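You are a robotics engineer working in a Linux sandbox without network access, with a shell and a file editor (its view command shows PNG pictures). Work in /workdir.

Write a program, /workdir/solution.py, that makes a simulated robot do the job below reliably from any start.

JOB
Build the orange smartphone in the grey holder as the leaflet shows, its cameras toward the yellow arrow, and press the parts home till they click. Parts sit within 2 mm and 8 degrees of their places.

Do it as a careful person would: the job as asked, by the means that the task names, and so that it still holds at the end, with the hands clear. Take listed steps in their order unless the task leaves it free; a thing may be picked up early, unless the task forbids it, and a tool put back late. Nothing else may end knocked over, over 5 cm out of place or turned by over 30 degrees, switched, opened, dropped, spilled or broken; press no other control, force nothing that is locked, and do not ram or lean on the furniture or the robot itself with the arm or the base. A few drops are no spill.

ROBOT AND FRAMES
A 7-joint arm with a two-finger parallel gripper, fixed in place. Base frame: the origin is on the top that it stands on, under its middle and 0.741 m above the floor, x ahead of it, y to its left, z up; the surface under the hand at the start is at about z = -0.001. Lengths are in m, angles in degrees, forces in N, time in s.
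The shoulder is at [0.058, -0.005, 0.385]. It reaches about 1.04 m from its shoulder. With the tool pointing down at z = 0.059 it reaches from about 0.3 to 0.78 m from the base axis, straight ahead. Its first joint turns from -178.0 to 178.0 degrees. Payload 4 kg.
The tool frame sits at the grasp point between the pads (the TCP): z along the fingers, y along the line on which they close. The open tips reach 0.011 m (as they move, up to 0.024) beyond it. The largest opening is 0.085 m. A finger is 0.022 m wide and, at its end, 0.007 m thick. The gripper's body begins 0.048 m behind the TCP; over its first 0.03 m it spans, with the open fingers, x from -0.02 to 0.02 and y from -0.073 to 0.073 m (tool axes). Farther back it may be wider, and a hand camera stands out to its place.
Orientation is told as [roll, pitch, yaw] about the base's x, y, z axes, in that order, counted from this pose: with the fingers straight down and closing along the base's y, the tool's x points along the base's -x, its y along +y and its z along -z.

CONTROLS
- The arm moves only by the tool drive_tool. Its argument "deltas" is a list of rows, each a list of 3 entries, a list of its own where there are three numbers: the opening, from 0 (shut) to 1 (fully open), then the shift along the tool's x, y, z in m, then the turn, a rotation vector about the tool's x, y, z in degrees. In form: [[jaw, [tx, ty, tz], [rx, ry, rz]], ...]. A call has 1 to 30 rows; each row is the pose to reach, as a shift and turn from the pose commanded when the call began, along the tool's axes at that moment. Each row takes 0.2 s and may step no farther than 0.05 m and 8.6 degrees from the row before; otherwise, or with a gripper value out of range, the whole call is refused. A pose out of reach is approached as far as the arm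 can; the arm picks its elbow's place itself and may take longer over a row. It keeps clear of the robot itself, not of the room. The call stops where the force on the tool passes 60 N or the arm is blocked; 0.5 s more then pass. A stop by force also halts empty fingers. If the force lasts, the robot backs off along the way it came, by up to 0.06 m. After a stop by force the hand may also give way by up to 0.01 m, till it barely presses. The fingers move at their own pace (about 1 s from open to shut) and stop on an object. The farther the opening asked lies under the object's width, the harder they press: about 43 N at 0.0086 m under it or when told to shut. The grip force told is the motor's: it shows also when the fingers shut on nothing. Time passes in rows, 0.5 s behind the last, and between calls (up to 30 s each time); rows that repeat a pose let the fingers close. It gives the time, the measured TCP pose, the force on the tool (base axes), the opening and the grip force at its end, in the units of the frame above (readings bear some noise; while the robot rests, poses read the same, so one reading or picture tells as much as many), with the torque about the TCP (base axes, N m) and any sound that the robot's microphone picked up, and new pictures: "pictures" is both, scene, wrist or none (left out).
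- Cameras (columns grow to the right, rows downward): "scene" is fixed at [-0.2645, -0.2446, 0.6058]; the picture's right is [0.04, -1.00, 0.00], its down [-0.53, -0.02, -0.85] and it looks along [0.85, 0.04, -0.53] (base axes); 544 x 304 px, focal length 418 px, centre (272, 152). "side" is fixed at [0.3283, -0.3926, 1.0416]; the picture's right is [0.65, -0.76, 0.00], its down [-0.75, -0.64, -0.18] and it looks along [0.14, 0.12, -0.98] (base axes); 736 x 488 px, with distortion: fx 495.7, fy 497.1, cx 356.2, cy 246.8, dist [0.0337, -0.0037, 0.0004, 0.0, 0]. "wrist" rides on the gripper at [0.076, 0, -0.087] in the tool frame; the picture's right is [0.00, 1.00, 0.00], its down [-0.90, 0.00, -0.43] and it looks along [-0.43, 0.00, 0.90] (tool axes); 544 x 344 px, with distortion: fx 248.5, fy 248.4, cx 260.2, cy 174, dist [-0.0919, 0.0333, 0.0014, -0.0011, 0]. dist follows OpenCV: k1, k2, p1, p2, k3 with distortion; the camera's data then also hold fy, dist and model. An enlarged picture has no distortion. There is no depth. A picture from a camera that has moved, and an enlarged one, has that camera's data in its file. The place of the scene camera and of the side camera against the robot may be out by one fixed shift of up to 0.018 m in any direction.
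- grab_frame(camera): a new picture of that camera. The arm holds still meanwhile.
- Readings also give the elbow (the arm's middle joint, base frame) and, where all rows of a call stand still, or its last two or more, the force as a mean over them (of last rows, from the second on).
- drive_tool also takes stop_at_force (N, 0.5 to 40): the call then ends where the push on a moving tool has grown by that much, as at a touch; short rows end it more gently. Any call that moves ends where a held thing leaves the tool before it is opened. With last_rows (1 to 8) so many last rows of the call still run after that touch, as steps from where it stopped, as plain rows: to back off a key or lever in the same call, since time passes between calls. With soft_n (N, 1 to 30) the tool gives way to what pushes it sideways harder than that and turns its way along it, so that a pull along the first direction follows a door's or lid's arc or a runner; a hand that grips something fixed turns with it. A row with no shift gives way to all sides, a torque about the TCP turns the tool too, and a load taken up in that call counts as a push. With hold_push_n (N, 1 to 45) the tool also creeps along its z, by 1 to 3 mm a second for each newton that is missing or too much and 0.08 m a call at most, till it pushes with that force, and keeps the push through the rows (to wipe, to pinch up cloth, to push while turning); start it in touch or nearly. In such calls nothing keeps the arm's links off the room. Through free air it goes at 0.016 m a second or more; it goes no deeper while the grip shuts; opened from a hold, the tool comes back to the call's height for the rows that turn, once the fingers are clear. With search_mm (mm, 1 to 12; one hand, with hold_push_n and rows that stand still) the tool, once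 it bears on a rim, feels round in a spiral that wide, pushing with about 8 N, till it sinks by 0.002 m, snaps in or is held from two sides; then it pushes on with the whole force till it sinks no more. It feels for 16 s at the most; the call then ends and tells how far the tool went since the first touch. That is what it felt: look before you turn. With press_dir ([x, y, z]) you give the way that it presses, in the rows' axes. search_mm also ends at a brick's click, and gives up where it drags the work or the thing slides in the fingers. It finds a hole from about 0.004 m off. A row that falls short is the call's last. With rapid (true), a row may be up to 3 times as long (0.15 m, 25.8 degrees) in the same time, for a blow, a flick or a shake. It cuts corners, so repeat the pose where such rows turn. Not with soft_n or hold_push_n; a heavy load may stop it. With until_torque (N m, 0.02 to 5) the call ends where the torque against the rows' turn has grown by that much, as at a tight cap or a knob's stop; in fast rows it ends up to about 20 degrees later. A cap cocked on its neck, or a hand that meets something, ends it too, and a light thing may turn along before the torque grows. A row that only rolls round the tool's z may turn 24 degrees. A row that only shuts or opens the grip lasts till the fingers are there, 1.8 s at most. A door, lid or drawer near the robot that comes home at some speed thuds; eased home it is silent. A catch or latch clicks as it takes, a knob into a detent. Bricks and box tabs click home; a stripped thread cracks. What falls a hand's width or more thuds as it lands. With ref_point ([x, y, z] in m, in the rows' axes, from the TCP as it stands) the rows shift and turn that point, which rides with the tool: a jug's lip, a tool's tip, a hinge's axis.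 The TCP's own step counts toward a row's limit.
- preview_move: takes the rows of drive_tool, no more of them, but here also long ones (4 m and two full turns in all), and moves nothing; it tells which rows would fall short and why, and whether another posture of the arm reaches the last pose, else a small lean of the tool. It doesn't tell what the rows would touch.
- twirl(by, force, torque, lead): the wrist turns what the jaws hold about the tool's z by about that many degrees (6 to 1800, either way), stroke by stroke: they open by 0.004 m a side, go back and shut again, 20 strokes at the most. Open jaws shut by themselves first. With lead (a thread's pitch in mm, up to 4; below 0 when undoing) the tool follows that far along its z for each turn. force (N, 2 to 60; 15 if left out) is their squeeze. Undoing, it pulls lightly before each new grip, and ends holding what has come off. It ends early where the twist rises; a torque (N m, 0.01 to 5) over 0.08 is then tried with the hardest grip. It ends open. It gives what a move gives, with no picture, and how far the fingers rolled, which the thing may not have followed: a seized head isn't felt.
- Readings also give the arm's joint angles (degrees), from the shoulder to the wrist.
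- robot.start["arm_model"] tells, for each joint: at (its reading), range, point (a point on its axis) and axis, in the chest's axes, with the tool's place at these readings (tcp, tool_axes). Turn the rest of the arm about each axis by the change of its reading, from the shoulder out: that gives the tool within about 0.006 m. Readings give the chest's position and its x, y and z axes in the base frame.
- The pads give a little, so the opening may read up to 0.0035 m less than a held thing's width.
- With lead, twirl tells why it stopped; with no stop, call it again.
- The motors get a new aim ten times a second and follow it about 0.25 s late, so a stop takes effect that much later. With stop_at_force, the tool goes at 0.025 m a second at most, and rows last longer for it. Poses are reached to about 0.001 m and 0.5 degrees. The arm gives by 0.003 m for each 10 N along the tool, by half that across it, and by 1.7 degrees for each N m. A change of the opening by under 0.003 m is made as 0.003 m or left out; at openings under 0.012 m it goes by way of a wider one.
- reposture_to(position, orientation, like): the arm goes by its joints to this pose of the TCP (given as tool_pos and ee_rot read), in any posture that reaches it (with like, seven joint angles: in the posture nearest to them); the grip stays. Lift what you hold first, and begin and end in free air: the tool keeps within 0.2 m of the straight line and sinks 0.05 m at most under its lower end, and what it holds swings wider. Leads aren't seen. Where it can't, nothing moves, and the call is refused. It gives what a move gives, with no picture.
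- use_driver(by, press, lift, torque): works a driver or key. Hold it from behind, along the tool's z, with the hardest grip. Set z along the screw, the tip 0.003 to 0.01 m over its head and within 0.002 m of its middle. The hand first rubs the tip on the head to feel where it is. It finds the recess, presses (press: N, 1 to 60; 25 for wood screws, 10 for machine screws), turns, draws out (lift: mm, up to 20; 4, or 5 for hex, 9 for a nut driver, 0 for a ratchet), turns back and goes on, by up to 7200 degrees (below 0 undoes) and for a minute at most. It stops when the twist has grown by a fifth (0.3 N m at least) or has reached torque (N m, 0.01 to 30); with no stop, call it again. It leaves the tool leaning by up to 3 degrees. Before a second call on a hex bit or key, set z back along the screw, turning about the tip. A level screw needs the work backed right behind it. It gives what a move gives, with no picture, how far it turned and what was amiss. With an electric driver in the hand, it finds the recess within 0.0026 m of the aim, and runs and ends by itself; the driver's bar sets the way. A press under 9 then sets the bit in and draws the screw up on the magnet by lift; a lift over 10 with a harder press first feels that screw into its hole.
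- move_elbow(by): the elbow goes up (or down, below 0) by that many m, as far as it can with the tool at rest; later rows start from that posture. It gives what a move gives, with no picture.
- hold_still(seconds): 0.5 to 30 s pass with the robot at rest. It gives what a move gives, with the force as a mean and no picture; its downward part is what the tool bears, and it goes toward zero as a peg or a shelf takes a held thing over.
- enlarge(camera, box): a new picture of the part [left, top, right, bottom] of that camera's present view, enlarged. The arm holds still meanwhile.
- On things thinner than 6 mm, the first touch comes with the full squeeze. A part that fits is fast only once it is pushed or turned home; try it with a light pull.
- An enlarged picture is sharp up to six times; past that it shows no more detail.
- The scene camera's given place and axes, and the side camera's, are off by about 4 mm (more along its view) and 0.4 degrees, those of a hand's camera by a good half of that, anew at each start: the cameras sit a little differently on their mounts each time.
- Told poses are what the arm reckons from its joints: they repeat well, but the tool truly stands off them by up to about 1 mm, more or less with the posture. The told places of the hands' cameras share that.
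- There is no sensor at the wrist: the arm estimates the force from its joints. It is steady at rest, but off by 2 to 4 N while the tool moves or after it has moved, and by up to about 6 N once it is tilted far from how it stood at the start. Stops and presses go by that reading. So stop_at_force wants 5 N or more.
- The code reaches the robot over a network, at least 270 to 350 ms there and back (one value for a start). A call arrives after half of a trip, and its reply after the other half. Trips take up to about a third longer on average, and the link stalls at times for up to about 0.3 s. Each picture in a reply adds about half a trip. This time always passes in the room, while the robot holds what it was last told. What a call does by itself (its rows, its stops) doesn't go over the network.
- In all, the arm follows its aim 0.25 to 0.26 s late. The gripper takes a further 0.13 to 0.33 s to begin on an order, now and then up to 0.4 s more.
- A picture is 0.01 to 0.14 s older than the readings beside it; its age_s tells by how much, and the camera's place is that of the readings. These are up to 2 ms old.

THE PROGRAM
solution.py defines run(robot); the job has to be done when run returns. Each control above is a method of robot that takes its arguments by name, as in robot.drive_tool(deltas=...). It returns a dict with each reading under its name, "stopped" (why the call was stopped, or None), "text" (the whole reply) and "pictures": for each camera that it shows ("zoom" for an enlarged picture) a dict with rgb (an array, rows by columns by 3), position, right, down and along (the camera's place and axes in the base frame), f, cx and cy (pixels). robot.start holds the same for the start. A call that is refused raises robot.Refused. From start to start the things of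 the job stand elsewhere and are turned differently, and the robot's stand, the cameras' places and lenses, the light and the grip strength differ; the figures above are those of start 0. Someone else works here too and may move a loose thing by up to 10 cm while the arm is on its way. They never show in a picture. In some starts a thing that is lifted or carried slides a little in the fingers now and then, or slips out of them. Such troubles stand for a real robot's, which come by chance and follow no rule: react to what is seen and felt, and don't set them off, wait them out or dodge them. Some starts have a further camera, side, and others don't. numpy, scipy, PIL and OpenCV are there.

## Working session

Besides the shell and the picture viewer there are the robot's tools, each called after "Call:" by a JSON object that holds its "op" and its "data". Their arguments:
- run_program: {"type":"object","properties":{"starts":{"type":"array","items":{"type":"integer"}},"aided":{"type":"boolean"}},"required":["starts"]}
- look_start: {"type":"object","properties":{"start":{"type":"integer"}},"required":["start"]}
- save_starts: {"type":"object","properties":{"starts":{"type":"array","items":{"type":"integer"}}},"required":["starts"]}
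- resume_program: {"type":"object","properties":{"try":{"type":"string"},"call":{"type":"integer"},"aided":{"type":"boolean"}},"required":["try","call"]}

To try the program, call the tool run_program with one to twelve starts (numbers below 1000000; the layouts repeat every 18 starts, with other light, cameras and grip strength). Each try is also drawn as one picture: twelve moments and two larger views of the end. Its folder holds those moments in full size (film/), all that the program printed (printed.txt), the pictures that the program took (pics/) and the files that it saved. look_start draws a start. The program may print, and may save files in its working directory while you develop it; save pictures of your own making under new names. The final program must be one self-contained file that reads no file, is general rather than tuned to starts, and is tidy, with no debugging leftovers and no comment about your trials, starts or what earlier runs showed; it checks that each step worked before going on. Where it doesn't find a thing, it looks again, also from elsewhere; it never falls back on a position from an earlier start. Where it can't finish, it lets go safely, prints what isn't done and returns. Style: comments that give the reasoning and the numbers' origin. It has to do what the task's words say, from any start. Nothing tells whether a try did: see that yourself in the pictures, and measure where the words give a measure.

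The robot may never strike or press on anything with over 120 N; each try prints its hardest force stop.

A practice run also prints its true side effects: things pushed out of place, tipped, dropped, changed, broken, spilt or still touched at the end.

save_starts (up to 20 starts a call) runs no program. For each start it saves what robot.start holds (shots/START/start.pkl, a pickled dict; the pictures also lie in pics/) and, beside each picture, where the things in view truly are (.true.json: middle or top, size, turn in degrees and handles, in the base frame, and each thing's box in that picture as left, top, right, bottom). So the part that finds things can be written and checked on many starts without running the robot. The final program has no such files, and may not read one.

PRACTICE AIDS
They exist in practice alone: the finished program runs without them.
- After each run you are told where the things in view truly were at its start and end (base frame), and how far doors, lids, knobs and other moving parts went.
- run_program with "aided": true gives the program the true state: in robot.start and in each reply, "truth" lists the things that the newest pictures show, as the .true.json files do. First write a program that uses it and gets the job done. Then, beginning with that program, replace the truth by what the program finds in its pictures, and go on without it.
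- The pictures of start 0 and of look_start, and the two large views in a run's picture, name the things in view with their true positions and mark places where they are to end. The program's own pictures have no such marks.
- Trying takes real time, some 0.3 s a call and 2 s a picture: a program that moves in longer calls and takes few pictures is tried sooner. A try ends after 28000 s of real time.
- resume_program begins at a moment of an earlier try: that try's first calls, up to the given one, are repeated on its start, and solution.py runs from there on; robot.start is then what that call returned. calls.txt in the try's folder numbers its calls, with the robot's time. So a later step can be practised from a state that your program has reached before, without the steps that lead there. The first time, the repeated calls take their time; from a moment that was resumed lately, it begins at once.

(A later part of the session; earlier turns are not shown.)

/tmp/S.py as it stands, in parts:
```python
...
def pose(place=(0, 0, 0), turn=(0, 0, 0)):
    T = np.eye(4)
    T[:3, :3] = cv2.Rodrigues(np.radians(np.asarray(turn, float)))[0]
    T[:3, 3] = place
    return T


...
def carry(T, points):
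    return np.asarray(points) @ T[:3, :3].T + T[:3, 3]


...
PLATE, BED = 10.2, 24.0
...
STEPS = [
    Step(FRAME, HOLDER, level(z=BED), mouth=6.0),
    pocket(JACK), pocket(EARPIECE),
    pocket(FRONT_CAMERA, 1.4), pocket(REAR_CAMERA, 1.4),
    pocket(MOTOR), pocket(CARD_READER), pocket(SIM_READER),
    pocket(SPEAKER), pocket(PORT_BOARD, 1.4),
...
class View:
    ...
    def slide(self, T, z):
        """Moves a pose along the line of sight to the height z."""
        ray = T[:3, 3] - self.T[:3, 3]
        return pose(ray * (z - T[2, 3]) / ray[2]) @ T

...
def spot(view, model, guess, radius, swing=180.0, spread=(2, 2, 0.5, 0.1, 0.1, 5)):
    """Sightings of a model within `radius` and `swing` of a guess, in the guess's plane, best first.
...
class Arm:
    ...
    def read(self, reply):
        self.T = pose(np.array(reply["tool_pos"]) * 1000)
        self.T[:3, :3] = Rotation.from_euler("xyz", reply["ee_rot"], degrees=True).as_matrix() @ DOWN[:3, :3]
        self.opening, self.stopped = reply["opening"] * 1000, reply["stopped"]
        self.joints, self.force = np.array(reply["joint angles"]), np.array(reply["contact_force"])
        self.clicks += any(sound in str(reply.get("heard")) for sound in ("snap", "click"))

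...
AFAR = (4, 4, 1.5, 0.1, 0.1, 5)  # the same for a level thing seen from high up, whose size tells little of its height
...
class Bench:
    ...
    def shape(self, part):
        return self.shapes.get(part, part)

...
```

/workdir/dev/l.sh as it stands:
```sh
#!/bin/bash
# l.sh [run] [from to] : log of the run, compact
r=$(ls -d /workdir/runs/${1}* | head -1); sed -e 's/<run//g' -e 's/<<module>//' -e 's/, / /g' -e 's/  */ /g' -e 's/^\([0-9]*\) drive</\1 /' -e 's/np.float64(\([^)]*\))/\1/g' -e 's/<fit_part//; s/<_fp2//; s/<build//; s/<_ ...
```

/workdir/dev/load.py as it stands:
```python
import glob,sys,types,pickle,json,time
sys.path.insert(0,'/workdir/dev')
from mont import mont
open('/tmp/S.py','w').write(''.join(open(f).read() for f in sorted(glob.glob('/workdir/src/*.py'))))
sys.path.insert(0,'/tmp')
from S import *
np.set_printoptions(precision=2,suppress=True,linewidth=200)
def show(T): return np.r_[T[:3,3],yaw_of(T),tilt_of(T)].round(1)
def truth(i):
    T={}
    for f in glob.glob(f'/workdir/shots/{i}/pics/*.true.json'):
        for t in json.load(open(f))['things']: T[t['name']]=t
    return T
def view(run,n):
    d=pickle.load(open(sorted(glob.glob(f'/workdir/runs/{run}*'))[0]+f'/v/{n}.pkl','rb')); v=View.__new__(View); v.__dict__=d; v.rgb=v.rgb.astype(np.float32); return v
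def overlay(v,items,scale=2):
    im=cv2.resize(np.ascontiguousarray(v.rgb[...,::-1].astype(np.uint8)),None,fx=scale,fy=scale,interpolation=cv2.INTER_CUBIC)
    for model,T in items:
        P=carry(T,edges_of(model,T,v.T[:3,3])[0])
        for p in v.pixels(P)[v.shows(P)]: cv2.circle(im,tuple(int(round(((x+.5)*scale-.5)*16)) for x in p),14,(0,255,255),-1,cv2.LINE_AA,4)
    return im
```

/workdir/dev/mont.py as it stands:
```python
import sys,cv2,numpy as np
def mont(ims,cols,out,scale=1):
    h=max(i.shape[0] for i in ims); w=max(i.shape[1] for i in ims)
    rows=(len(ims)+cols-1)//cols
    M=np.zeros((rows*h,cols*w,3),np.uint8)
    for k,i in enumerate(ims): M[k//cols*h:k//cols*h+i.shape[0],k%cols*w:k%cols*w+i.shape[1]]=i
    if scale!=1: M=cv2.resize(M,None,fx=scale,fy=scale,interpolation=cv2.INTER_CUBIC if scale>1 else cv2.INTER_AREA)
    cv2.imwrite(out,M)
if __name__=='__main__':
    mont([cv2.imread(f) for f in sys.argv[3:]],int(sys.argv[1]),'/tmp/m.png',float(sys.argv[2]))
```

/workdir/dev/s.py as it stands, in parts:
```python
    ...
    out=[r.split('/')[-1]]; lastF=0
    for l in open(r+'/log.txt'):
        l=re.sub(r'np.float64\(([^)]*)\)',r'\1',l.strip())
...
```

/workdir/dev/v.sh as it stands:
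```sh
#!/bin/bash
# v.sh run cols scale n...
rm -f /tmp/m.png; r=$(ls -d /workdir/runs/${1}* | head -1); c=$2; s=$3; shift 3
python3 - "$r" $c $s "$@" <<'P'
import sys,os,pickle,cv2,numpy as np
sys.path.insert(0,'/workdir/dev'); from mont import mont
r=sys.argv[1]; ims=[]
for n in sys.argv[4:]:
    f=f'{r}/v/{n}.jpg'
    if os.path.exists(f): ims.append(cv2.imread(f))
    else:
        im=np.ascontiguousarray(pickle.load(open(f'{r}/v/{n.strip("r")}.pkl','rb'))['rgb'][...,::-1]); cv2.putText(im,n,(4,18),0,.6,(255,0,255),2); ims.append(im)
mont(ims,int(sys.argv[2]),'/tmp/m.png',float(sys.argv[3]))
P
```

```bash
cd /workdir && dev/l.sh 031_start4 430 434 | cut -c1-170; echo; dev/l.sh 031_start4 559 579 | grep -v "jog" | cut -c1-170; echo;  dev/l.sh 031_start4 761 768 | cut -c1-170; echo; dev/l.sh 031_start4 951 971 | grep -v "jog\|RES plan" | cut -c1-170
```

```text
430 rise<let_go<lay_aside 5 t 863.1 [177.2 -448.4 29.3] [0.1 0.0 130.0] F [-0.1 -0.3 -1.2] o 28.1 0.0 
 # RES ====== sim reader call 430 real 802
 # RES plan sim reader 1 [177.14 -449.01 -6.07 -50.65 0.2] (w 24.0 yaw 180 shift -5.5 lean 70 foot 0 turn tip-46 doubts 0)
431 follow<travel<travel 19 t 867.9 [168.3 -438.7 66.2] [-0.3 69.9 128.9] F [2.2 0.7 1.8] o 54.0 0.0 [-120 86 -10 132 54 -81 39] 
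432 look<examine<g<approach<pick {box: [207 247 312 313]}
 # readings 432 [(0.79 1 [177.38 -449.47 -10.08 -50.26 0.59]) (0.79 1 [177.38 -449.47 -10.07 -50.26 0.6])]
 # fit examine sim reader [432] [177.45 -449.57 -10.31 -50.3 0.02] d [ 0.12 -0. -0.24] [ 0. 0.02 -0.04] share 1.00
 # RES examine 432 1 [177.45 -449.57 -10.31 -50.3 0.0]
 # RES plan sim reader 1 [177.45 -449.57 -10.31 -50.3 0.0] (w 24.0 yaw 180 shift -11.2 lean 70 foot 0 turn tip-46 doubts 0)
433 follow<pick 8 t 877.2 [173.0 -443.1 15.6] [0.0 68.3 129.6] F [2.3 2.6 16.1] o 28.8 0.0 
434 follow<pick 6 t 879.2 [166.9 -437.3 61.3] [-0.5 71.6 128.6] F [2.7 1.5 1.2] o 28.8 0.1 
>>> the hand met something; trying again
 # RES ====== sim reader call 434 real 816
 # RES plan sim reader 1 [177.45 -449.57 -10.31 -50.3 0.0] (w 24.0 yaw 180 shift -11.2 lean 70 foot 0 turn tip-46 doubts 0)

559 follow<move<travel 5 t 1192.4 [391.3 -118.2 65.6] [-0.4 70.0 -77.5] F [0.3 -1.2 2.2] o 52.0 0.0 [-65 89 -39 70 3 88 139] 
560 look<examine<g<approach<pick {box: [193 257 330 344]}
 # readings 560 [(0.8 1 [394.25 -128.78 -10.53 -77.18 0.28]) (0.79 1 [395.71 -132.42 -0.48 -77.13 0.94])]
 # fit examine main board [560] [394.26 -128.8 -10.54 -77.19 0.0] d [ 0.02 0.01 -0. ] [-0. -0. -0.01] share 1.00
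 # RES examine 560 1 [394.26 -128.8 -10.54 -77.19 0.0]
 # RES plan main board 1 [394.26 -128.8 -10.54 -77.19 0.0] (w 22.0 yaw 0 shift -30.5 lean 70 foot 0 turn tip-46 doubts 0)
561 follow<pick 8 t 1201.7 [392.3 -117.0 12.7] [0.2 68.9 -77.1] F [-4.0 -0.7 9.7] o 26.8 0.1 
562 touch<pick 22 {stop_at_force: 6.0} t 1203.5 [392.6 -117.7 12.3] [0.0 68.7 -77.5] F [-3.0 -2.8 3.5] o 26.8 0.1 row 5y 
 # fit pick main board [560] [394.89 -130.37 -6.3 -77.18 0.0] d [0.62 0.27 0. ] [-0. -0. 0.] share 1.00
575 grip<pick 1 t 1233.7 [392.9 -120.3 13.3] [0.1 69.3 -77.2] F [-3.3 -5.0 15.8] o 23.9 0.0 
576 grip<pick 1 t 1235.1 [393.0 -120.4 13.6] [0.0 69.5 -77.3] F [-4.6 -5.1 16.2] o 12.8 0.0 
>>> the fingers missed the main board; trying again
577 grip<recover 1 t 1236.5 [392.9 -120.3 13.2] [0.1 69.2 -77.1] F [-2.8 -6.0 15.7] o 26.8 0.2 
578 follow<move<recover 5 t 1238.3 [392.5 -118.2 60.6] [1.2 71.9 -75.6] F [-1.0 -2.1 -0.6] o 26.8 0.1 
579 follow<move<recover 4 t 1239.9 [392.1 -120.4 65.9] [-0.7 69.3 -77.9] F [-0.3 -2.1 0.2] o 26.8 0.1 
 # RES ====== main board call 579 real 1080
 # RES plan main board 1 [394.89 -130.37 -6.3 -77.18 0.0] (w 22.0 yaw 0 shift 13.0 lean 70 foot 0 turn tip-46 doubts 0)

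761 follow<travel<travel 20 t 1699.8 [175.8 -678.1 65.3] [0.4 70.1 100.0] F [1.2 0.4 3.3] o 82.4 0.1 [-88 77 -10 106 2 -72 10] 
762 look<examine<g<approach<pick {box: [190 236 330 324]}
 # readings 762 [(0.74 1 [177.06 -687.57 -5.84 -170.33 3.26]) (0.74 1 [177.06 -687.57 -5.84 -170.33 3.25])]
 # fit examine narrow bracket [762] [176.74 -689.37 -9.78 -170.46 0.01] d [ 0.62 1.72 -3.94] [-0.01 0. -0.14] share 0.35
 # RES examine 762 1 [176.74 -689.37 -9.78 -170.46 0.0]
 # RES plan narrow bracket 1 [176.74 -689.37 -9.78 -170.46 0.0] (w 52.6 yaw -90 shift -2.8 lean 70 foot 0 turn tip-46 doubts 0)
763 follow<pick 8 t 1709.8 [175.1 -677.0 13.7] [0.1 69.4 99.7] F [1.1 1.6 9.3] o 57.6 0.0 
764 touch<pick 22 {stop_at_force: 6.0} t 1711.8 [175.1 -677.2 13.4] [0.0 69.2 99.7] F [1.8 0.3 3.8] o 57.6 0.1 row 6y 
765 jog<settle<pick 8 t 1714.2 [174.7 -676.3 14.4] [-0.1 69.9 99.6] F [0.3 0.6 3.7] o 57.6 0.1 
766 grip<pick 1 t 1715.7 [174.7 -676.3 14.4] [0.0 69.8 99.7] F [0.1 0.7 3.4] o 54.4 0.1 
767 grip<pick 1 t 1717.1 [174.7 -676.2 14.2] [0.0 69.8 99.7] F [0.4 0.2 2.1] o 43.6 0.0 
>>> the fingers missed the narrow bracket; trying again
768 grip<recover 1 t 1718.6 [174.7 -676.3 14.4] [-0.1 69.8 99.6] F [-0.4 1.5 1.3] o 57.6 0.1 

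951 follow<travel<travel 14 t 2082.9 [359.8 -592.1 65.7] [0.0 0.4 -172.9] F [0.5 0.6 2.3] o 42.5 0.0 [-68 70 -11 52 12 60 65] 
952 look<examine<g<approach<pick {box: [214 146 307 205]}
 # readings 952 [(0.99 0 [359.86 -590.54 0.07 -82.95 0.05]) (0.64 0 [366.33 -589.55 12.45 -82.74 7.27])]
 # fit examine fingerprint sensor [952] [359.87 -590.54 0.09 -82.95 0.0] d [0. 0.01 0.02] [0. 0. 0.] share 1.00
 # RES examine 952 0 [359.87 -590.54 0.09 -82.95 0.0]
953 follow<pick 7 t 2086.1 [360.0 -590.9 27.3] [-0.3 0.0 -172.9] F [0.0 1.0 1.7] o 16.4 0.0 
954 touch<pick 22 {stop_at_force: 6.0} t 2089.3 [360.1 -591.1 21.5] [-0.3 0.0 -172.8] F [-0.2 0.8 2.7] o 16.4 0.0 row 12 
956 grip<pick 1 t 2092.8 [359.9 -591.0 22.6] [-0.3 0.0 -173.4] F [0.1 -0.6 0.7] o 13.7 0.1 
957 grip<pick 1 t 2094.2 [360.0 -591.0 22.8] [-0.3 0.0 -173.4] F [-0.6 -0.4 1.0] o 12.1 28.6 
958 pick 9 t 2096.9 [360.0 -590.2 65.2] [-0.3 0.0 -173.4] F [1.1 -1.0 -0.5] o 12.1 28.4 
959 follow<travel<travel 9 t 2103.7 [280.2 -663.7 66.4] [0.3 0.0 -176.1] F [-0.1 2.1 0.9] o 12.1 28.3 [-75 76 -11 37 11 68 72] 
960 follow<move<travel 5 t 2105.5 [279.8 -663.9 24.1] [0.0 0.0 -177.1] F [-0.8 -0.8 0.3] o 12.1 27.9 [-74 80 -10 35 11 66 71] 
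961 touch<lay_aside 17 {stop_at_force: 6.0} t 2108.6 [280.0 -664.2 17.6] [0.0 0.0 -177.1] F [-1.0 -1.9 3.3] o 12.1 28.3 row 11 
962 grip<let_go<lay_aside 1 t 2110.0 [280.0 -664.1 17.6] [0.0 0.0 -177.1] F [-1.0 -1.6 2.7] o 16.4 0.1 
963 rise<let_go<lay_aside 5 t 2111.8 [279.9 -663.3 28.9] [0.0 0.0 -177.1] F [0.6 0.5 1.8] o 16.4 0.1 
 # RES ====== fingerprint sensor call 963 real 1728
964 follow<travel<travel 6 t 2114.1 [280.0 -664.0 66.5] [0.0 0.0 -177.1] F [0.6 -0.6 0.4] o 42.5 0.0 [-74 76 -10 36 11 69 71] 
965 look<examine<g<approach<pick {box: [213 143 307 203]}
 # readings 965 [(1.0 0 [280.01 -664.25 -10.32 -87.25 0.11]) (1.0 0 [280.0 -664.25 -10.34 -87.25 0.12])]
 # fit examine fingerprint sensor [965] [280.01 -664.26 -10.32 -87.25 0.0] d [0. 0. 0.] [-0. 0. -0.] share 1.00
 # RES examine 965 0 [280.01 -664.26 -10.32 -82.95 0.0]
966 follow<pick 8 t 2117.4 [280.0 -664.5 17.6] [0.2 -0.3 -173.0] F [0.9 0.9 3.5] o 17.6 0.2 
967 touch<pick 22 {stop_at_force: 6.0} t 2119.2 [279.8 -664.3 17.6] [0.1 -0.3 -173.0] F [0.0 -0.3 2.2] o 17.6 0.6 row 5y 
968 grip<pick 1 t 2120.8 [279.8 -664.4 17.7] [0.1 -0.3 -173.0] F [-0.1 -0.8 1.1] o 13.7 0.2 
969 grip<pick 1 t 2122.8 [279.8 -665.3 19.8] [0.1 -0.3 -173.0] F [0.6 -1.9 1.8] o 2.9 0.0 row 1: the held thing left the tool; th 
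>>> the arm stopped in row 1: the held thing left the tool; the commanded pose is now the measured one; trying again
970 grip<recover 1 t 2124.2 [279.9 -665.2 19.9] [0.1 -0.3 -173.0] F [0.6 -1.9 1.3] o 17.3 0.1 
971 follow<move<recover 5 t 2126.0 [279.7 -665.3 65.4] [0.1 -0.3 -173.0] F [-0.4 0.3 -0.3] o 17.3 0.2 
 # RES ====== fingerprint sensor call 971 real 1736
```

```bash
cd /workdir/dev && cat > sv.py <<'E'
# replay the zoomed survey pictures of a run
from load import *
import re
for R in sys.argv[1:]:
    L=open(sorted(glob.glob(f'/workdir/runs/{R}*'))[0]+'/log.txt').read().split('RES ======')[0]
    table=float(re.findall(r'RES feel \d+ z (\S+)',L)[1])-BED
    ims=[]
    for n in [int(n) for n in re.findall(r'(\d+) look<_look2<survey',L)]:
        v=view(R,n); mid=v.slide(pose(carry(v.T,(*((v.shape/2-v.centre)/v.f),1))),table+8)
        S=sorted([s for st in STEPS for s in spot(v,st.part,mid,8,spread=AFAR)[:1]],key=lambda s:-s.score)
        im=overlay(v,[],1)[22:-22,122:-122].copy()
        for k,s in enumerate(S[:2]): cv2.putText(im,f'{n} {s.shape.name[:9]} {s.score:.2f}',(2,24+26*k),0,.85,(0,255,255),2)
        ims.append(im)
    mont(ims[:21],7,'/tmp/m.png',.5)
E
python3 sv.py 031_start4; cp /tmp/m.png /tmp/a.png; cd ..; dev/v.sh 031_start4 3 .62 326r 868r 762 1065r 1034r 419
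```

```text
(no output)
```

View /tmp/a.png

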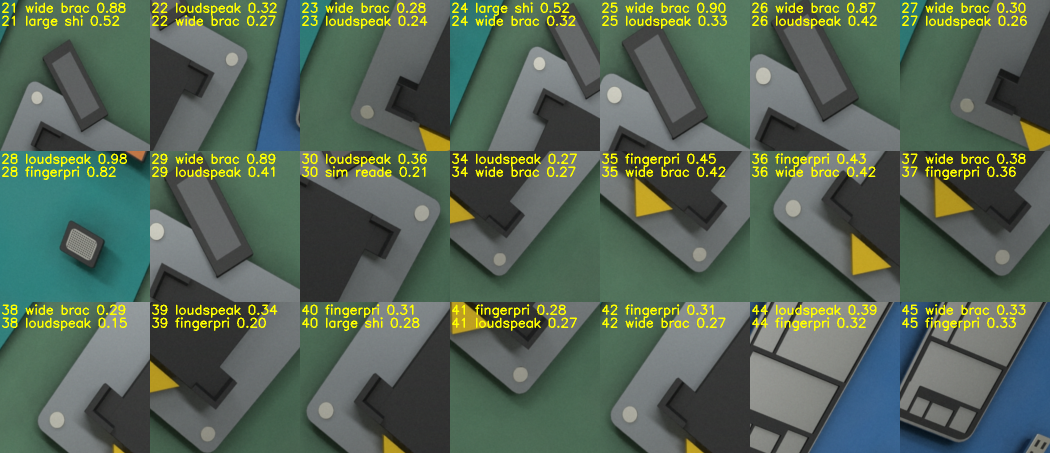

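View /tmp/m.png

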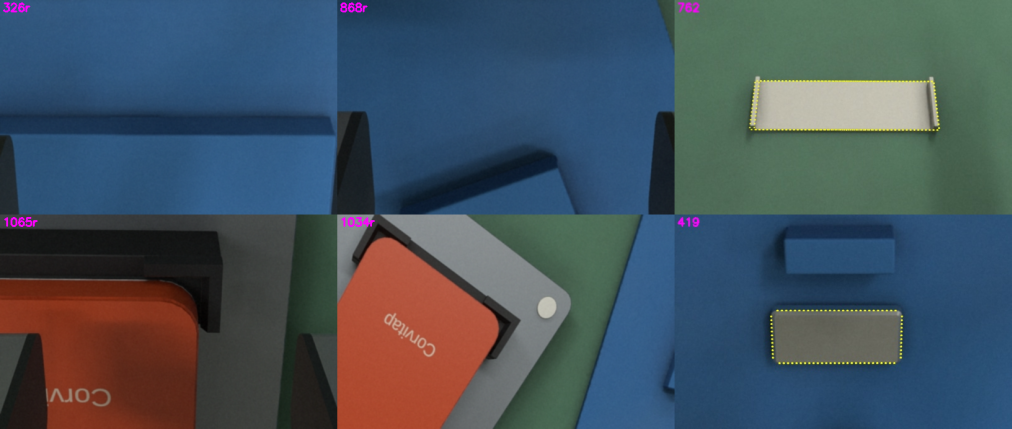

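```bash
cd /workdir && wc -l src/*.py && cat dev/build.sh && ls dev
```

```text
   65 src/1_geometry.py
  217 src/2_kit.py
  257 src/3_vision.py
  216 src/4_arm.py
  241 src/5_bench.py
  488 src/6_job.py
 1484 total
#!/bin/bash
# build.sh final | dev [extra.py]
cd /workdir
if [ "$1" = final ]; then cat src/*.py > solution.py; else cat src/*.py $2 dev/wrap.py > solution.py; fi
python3 -m py_compile solution.py && wc -l solution.py
base.py
build.sh
cfg.json
e1.py
e2.py
e3.py
e4.py
hand.py
l.sh
load.py
masks.py
mont.py
pb.py
resid.py
s.py
sub.py
sv.py
t.py
v.sh
vis.py
wrap.py
x0.py
x1.py
x10.py
x11.py
x12.py
x2.py
x3.py
x4.py
x5.py
x6.py
x7.py
x8.py
x9.py
```

```bash
cd /workdir && cat src/1_geometry.py src/2_kit.py
```

```text
"""Builds the orange smartphone in its holder, in the leaflet's order.

Lengths are in mm and angles in degrees; poses are 4 x 4 matrices in the base frame.
"""
import functools
import itertools
from dataclasses import dataclass

import cv2
import numpy as np
from scipy.ndimage import binary_fill_holes
from scipy.spatial.transform import Rotation


class Trouble(Exception):
    """A step did not work out."""


# ------------------------------------------------------------------ geometry

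DOWN = np.diag([-1.0, 1.0, -1.0, 1.0])  # the tool's axes at roll = pitch = yaw = 0
inv = np.linalg.inv
norm = np.linalg.norm


def pose(place=(0, 0, 0), turn=(0, 0, 0)):
    T = np.eye(4)
    T[:3, :3] = cv2.Rodrigues(np.radians(np.asarray(turn, float)))[0]
    T[:3, 3] = place
    return T


def level(x=0.0, y=0.0, z=0.0, yaw=0.0):
    return pose((x, y, z), (0, 0, yaw))


def carry(T, points):
    return np.asarray(points) @ T[:3, :3].T + T[:3, 3]


def turn_of(T):
    return Rotation.from_matrix(T[:3, :3]).as_rotvec(degrees=True)


def yaw_of(T):
    return np.degrees(np.arctan2(-T[0, 1], T[1, 1]))


def tilt_of(T):
    return np.degrees(np.arccos(min(1.0, abs(T[2, 2]))))


def flattened(T):
    return level(*T[:3, 3], yaw_of(T))


def wrap(angle, period=360.0):
    return (angle + period / 2) % period - period / 2


def apart(A, B):
    """Distance between two poses as seen from above."""
    return norm(A[:2, 3] - B[:2, 3])


# ------------------------------------------------------------------- the kit
# Sizes, patterns and colours are measured on enlarged pictures of the kit. A model's
# origin is the middle of its underside; +y is the end that goes toward the arrow.

STEEL, WHITE, BLACK, SLATE = (150, 150, 148), (185, 185, 180), (45, 45, 48), (100, 103, 112)
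GOLD, COPPER, RED, ORANGE = (175, 138, 48), (170, 98, 52), (165, 45, 42), (195, 72, 42)
GREEN, BLUE, LENS = (45, 108, 62), (40, 62, 120), (45, 55, 105)


@dataclass
class Face:
    """A level rounded rectangle of one colour.

    Where a wall has the colour of the face above it, the edge that shows is the wall's
    foot. `near` and `far` give that height for the sides toward and away from the camera.
    """
    colour: tuple
    w: float
    h: float
    z: float
    r: float = 0.0
    x: float = 0.0
    y: float = 0.0
    near: float = None
    far: float = None
    exact: bool = True  # whether the outline is true to the thing

    def depth(self, points):
        """How far points lie inside the outline (negative outside)."""
        d = abs(points[..., :2] - (self.x, self.y)) - (self.w / 2 - self.r, self.h / 2 - self.r)
        return self.r - norm(np.maximum(d, 0), axis=-1) - np.minimum(d.max(-1), 0)

    def outline(self, step):
        """Rows of x, y, outward normal, near height and far height along the outline."""
        a, b, rows = self.w / 2 - self.r, self.h / 2 - self.r, []

        def spread(half):
            n = int(np.ceil(2 * half / step)) if half > 0.35 else 0
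            return ((np.arange(n) + 0.5) * 2 / max(n, 1) - 1) * half

        for s in (1, -1):
            rows += [(u, s * self.h / 2, 0, s) for u in spread(a)]
            rows += [(s * self.w / 2, u, s, 0) for u in spread(b)]
        if self.r > 1.2 or not rows:
            n = 4 * int(np.ceil(2 * self.r / step))
            for t in (np.arange(n) + 0.5) * 2 * np.pi / n:
                c, s = np.cos(t), np.sin(t)
                rows.append((np.sign(c) * a + self.r * c, np.sign(s) * b + self.r * s, c, s))
        heights = [self.z if z is None else z for z in (self.near, self.far)]
        return np.array([(x + self.x, y + self.y, nx, ny, *heights) for x, y, nx, ny in rows])


def disc(colour, d, z, **more):
    return Face(colour, d, d, z, d / 2, **more)


def grid(colour, w, h, z, xs, ys, **more):
    return [Face(colour, w, h, z, x=x, y=y, **more) for x in xs for y in ys]


class Model:
    """How a thing looks from above: faces painted one over the other."""

    def __init__(self, name, height, folds, faces, rim=True, behind=None):
        self.name, self.faces, self.height = name, faces, height
        self.folds = folds  # it looks the same after 1/folds of a turn; 0 if it is round
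        self.size = np.array([2 * max(abs(f.x) + f.w / 2 for f in faces),
                              2 * max(abs(f.y) + f.h / 2 for f in faces)])
        self.colours = np.array([f.colour for f in faces] + [behind or BLACK], float)
        outlines = [f.outline(np.sqrt(self.size.prod()) / 40 + 0.4) for f in faces if f.exact]
        edges = np.vstack(outlines)
        inner, outer = (self.face_at(edges[:, :2] + s * edges[:, 2:4]) for s in (-0.1, 0.1))
        step = self.colours[outer] - self.colours[inner]
        keep = np.where(outer < 0, rim, step.any(1))
        # The colour step across an edge is known, except at the rim, where anything may lie behind.
        # Metal brightens and darkens with the light, so of a small step only the change of hue counts.
        step -= step.mean(1, keepdims=True) * (abs(step.mean(1, keepdims=True)) < 40)
        known = ((outer >= 0) | bool(behind)) & (norm(step, axis=1) > 10)
        step *= (known / np.maximum(norm(step, axis=1), 1))[:, None]
        self.edges, self.steps = edges[keep], step[keep]
        self.widths = np.repeat([min(f.w, f.h) for f in faces if f.exact], [len(o) for o in outlines])[keep]
        # Points away from all edges, with the face that each lies on, for comparing colours.
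        points = (np.random.default_rng(0).random((300, 2)) - 0.5) * self.size
        index, clear = self.face_at(points), np.min([abs(f.depth(points)) for f in faces], 0)
        keep = (index >= 0) & (clear > 0.2 + self.size.min() / 100)
        self.patches = np.c_[points, self.height_at(points)][keep], index[keep]

    @functools.lru_cache(maxsize=None)
    def blurred(self, blur):
        """The colours at the patches when details are smeared over `blur` mm."""
        points, own = self.patches
        index = self.face_at(points[:, None, :2] + blur * np.random.default_rng(0).normal(size=(24, 2)))
        return self.colours[np.where(index < 0, own[:, None], index)].mean(1)

    def overturned(self):
        """The plain shapes that a fallen part may show: on its back and, if it is stout, on a side."""
        body, (w, h), t = self.faces[0], self.size, self.height
        folds = 2 if self.folds == 1 else self.folds
        return [Model(self.name, t, folds, [Face(body.colour, w, h, t - 0.3, body.r)])] + [
            Model(self.name, high, 2, [Face(body.colour, long - 0.6, t, high - 0.4)])
            for long, high in {(w, h), (h, w)} if high < 6 * t]

    def face_at(self, points):
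        index = np.full(points.shape[:-1], -1)
        for k, face in enumerate(self.faces):
            index[face.depth(points) > 0] = k
        return index

    def height_at(self, points):
        return np.array([face.z for face in self.faces] + [-np.inf])[self.face_at(points)]

    def corners(self, margin=0.0):
        x, y = self.size / 2 + margin
        return np.array(list(itertools.product((-x, x), (-y, y), (0, self.height))))

    def box(self, T, margin=0.0):
        corners = self.corners(margin)
        return T, corners[0], corners[-1]


FLOOR, RIM = 2.4, 3.8  # heights of the frame's pocket floors and of the walls between them

JACK = Model("headphone jack", 4.2, 2, [
    Face(GREEN, 7, 14, 4.0, 0.8), *grid(GOLD, 1.5, 2.2, 4.2, (-2, 2), (-4, 0, 4))])
EARPIECE = Model("earpiece", 3.4, 2, [Face(STEEL, 15, 9, 3.1, 0.8), Face(BLACK, 12, 6, 3.4, 1.5)])
FRONT_CAMERA = Model("front camera", 4.0, 4, [
    Face(GOLD, 9, 9, 3.7, 0.8), disc(BLACK, 6.4, 4), disc(LENS, 1.4, 4)])
REAR_CAMERA = Model("rear camera", 5.0, 4, [
    Face(STEEL, 12, 12, 4.6, 0.8), disc(BLACK, 9.4, 5), disc(LENS, 2, 5)])
MOTOR = Model("vibration motor", 3.4, 0, [disc(STEEL, 10, 3.1), disc(RED, 8, 3.4)])
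CARD_READER = Model("memory card reader", 3.2, 2, [
    Face(STEEL, 11, 14, 2.9, 0.8), *grid(GOLD, 0.8, 8, 3.2, np.arange(-3.5, 4, 1.4), (0,))])
SIM_READER = Model("sim reader", 3.2, 2, [
    Face(STEEL, 11, 24, 2.9, 0.8), *grid(BLACK, 2, 4, 3.2, (-2.4, 2.4), (-7, 0, 7))])
SPEAKER = Model("loudspeaker", 4.2, 2, [
    Face(BLACK, 19, 15, 3.9, 1.5, near=0.5), Face(SLATE, 14, 10, 4.2, 2)])
PORT_BOARD = Model("charging port board", 4.2, 1, [
    Face(GREEN, 28, 15, 1.5, 1, near=0.8), Face(STEEL, 8.8, 7, 4.2, 0.8, 2.6, -4, exact=False),
    Face(BLACK, 8, 3.4, 2.6, 0, -8, 3.7, near=1.6),
    *[Face(STEEL, 0.8, 1.5, 1.6, x=x, y=y) for x, y in ((-2.67, 5.5), (4.9, 5.25), (-9.87, -1.15))],
    *[Face(STEEL, 1.5, 0.8, 1.6, x=x, y=y) for x, y in ((5.33, 3.52), (-9.24, 0.52), (-6.97, -5.69), (-5.67, 0))]])
MAIN_BOARD = Model("main board", 2.6, 1, [
    Face(BLUE, 50, 22, 2.6, 1), Face(WHITE, 3.8, 13.2, 2.6, x=21.6),
    Face(GOLD, 14.55, 16.55, 1.6, 0.8, 11, near=2.6), Face(BLUE, 12.5, 14.5, 1.6, 0.5, 11),
    Face(GOLD, 24.55, 16.55, 1.6, 0.8, -10.5, near=2.6), Face(BLUE, 22.5, 14.5, 1.6, 0.5, -10.5),
    Face(BLACK, 8, 9, 1.6, x=11), Face(BLACK, 11, 11, 1.6, x=-13), Face(BLACK, 5, 7, 1.6, x=-3.5, y=2)])
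SMALL_SHIELD = Model("small shield", 2.8, 2, [
    Face(COPPER, 14, 16, 2.5, 0.6), *grid(BLACK, 1, 1, 2.8, (-3.5, 3.5), (-4, 0, 4), r=0.5)])
LARGE_SHIELD = Model("large shield", 2.8, 2, [
    Face(STEEL, 24, 16, 2.5, 0.6), *grid(BLACK, 1, 1, 2.8, (-6, 6), (-4, 0, 4), r=0.5)])
BATTERY = Model("battery", 4.6, 1, [
    Face(BLACK, 40, 57, 4.2, 1.5, near=0.5), Face(WHITE, 38, 49, 4.6, 0.5, y=-3),
    Face(COPPER, 38, 5.6, 4.6, y=24.9)])
WIDE_BRACKET = Model("wide bracket", 4.8, 2, [Face(BLACK, 53.2, 21, 4.6, near=3.8), Face(SLATE, 40, 14, 4.8)])
NARROW_BRACKET = Model("narrow bracket", 4.2, 2, [
    Face(WHITE, 52.6, 14, 4.0), *grid(GOLD, 40, 1.4, 4.2, (0,), (-3, 3))])
COVER = Model("orange cover", 7.8, 1, [
    Face(ORANGE, 59, 126, 7.8, 8, near=0), disc(GOLD, 8, 6.8, y=26),
    disc(BLACK, 10, 6.8, x=-18, y=51)], behind=SLATE)  # all else is less orange
SENSOR = Model("fingerprint sensor", 2.8, 0, [disc(STEEL, 12, 2.5), disc(WHITE, 10, 2.8)])
GLASS = Model("camera glass", 2.8, 4, [
    Face(STEEL, 15, 15, 2.5, 1.5), Face(BLACK, 13, 13, 2.8, 1), disc(LENS, 7, 2.8)])

# The middles of the frame's pockets, which are 0.3 mm wider all round than their parts.
POCKETS = {JACK: (22, 50), EARPIECE: (-2, 53), FRONT_CAMERA: (12, 53), REAR_CAMERA: (-18, 51),
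           MOTOR: (21, -32), CARD_READER: (21, -16), SIM_READER: (21, 6), SPEAKER: (15, -50),
           PORT_BOARD: (-10.5, -50), MAIN_BOARD: (0, 31.5), BATTERY: (-6.5, -10.5)}
FRAME = Model("frame", RIM, 1, [
    Face(STEEL, 59, 126, FLOOR, 8), Face(BLACK, 56.4, 123.4, RIM, 6.7, near=FLOOR),
    *[Face(STEEL, *(part.size + 0.6), FLOOR, 0 if part.folds else 5.3, x, y, near=RIM)
      for part, (x, y) in POCKETS.items()]], rim=False)  # its shiny rim shows several edges

# The holder's bed carries the frame. The arrow is drawn as a disc inside its triangle.
PLATE, BED = 10.2, 24.0
SCREW_HEADS = grid(WHITE, 7.6, 7.6, PLATE + 1, (-42.5, 42.5), (-79, 79), r=3.8)
HOLDER = Model("holder", BED, 1, [
    Face(SLATE, 101, 174, PLATE, 6, near=0), Face(BLACK, 45, 134, BED, near=PLATE),
    *grid(BLACK, 67, 16, BED + 3, (0,), (-59, 59), near=PLATE), *SCREW_HEADS,
    disc(GOLD, 13, BED, y=75, exact=False)])
HOLDER_BOXES = [((-50.5, -87, 0), (50.5, 87, PLATE + 1)), ((-22.5, -67, 0), (22.5, 87, BED))] + [
    ((x - 5.5, y - 8, 0), (x + 5.5, y + 8, BED + 3.9)) for x in (-28, 28) for y in (-59, 59)]

# The sides of the two shut fingers as the wrist camera sees them, with the slit between the pads.
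FINGERS = Model("fingers", 0, 2, [Face(SLATE, 11.2, 33.8, 0), Face(BLACK, 1.6, 33.8, 0)])


@dataclass(eq=False)
class Step:
    """A part, what it goes onto, and its seat there."""
    part: Model
    base: Model
    seat: np.ndarray
    proud: float = 0.0  # how far a catch holds it above its seat until it is pressed; 0 if it drops in
    mouth: float = RIM - FLOOR  # the height above the seat from which walls guide it
    entry: tuple = (0, 0, 4.5)  # where it comes in from


def pocket(part, proud=0.0, **more):
    return Step(part, FRAME, level(*POCKETS[part], FLOOR), proud, **more)


# The leaflet's steps 2 to 12, one to a line. Within a line, the order leaves room for the fingers.
STEPS = [
    Step(FRAME, HOLDER, level(z=BED), mouth=6.0),
    pocket(JACK), pocket(EARPIECE),
    pocket(FRONT_CAMERA, 1.4), pocket(REAR_CAMERA, 1.4),
    pocket(MOTOR), pocket(CARD_READER), pocket(SIM_READER),
    pocket(SPEAKER), pocket(PORT_BOARD, 1.4),
    pocket(MAIN_BOARD, 1.4, entry=(0, -1.4, 0)),  # from above it would catch the jack, 0.5 mm away
    Step(LARGE_SHIELD, MAIN_BOARD, level(-10.5, 0, 1.8), 1.2), Step(SMALL_SHIELD, MAIN_BOARD, level(11, 0, 1.8), 1.2),
    pocket(BATTERY, 1.4),
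    Step(WIDE_BRACKET, FRAME, level(0, 31.5, RIM), 1.2), Step(NARROW_BRACKET, FRAME, level(0, -50, RIM), 1.2),
    Step(COVER, FRAME, level(z=FLOOR), 1.4, mouth=7.0),
    Step(SENSOR, COVER, level(0, 26, 6.8), 1.0), Step(GLASS, COVER, level(-18, 51, 6.8), 1.0)]
```

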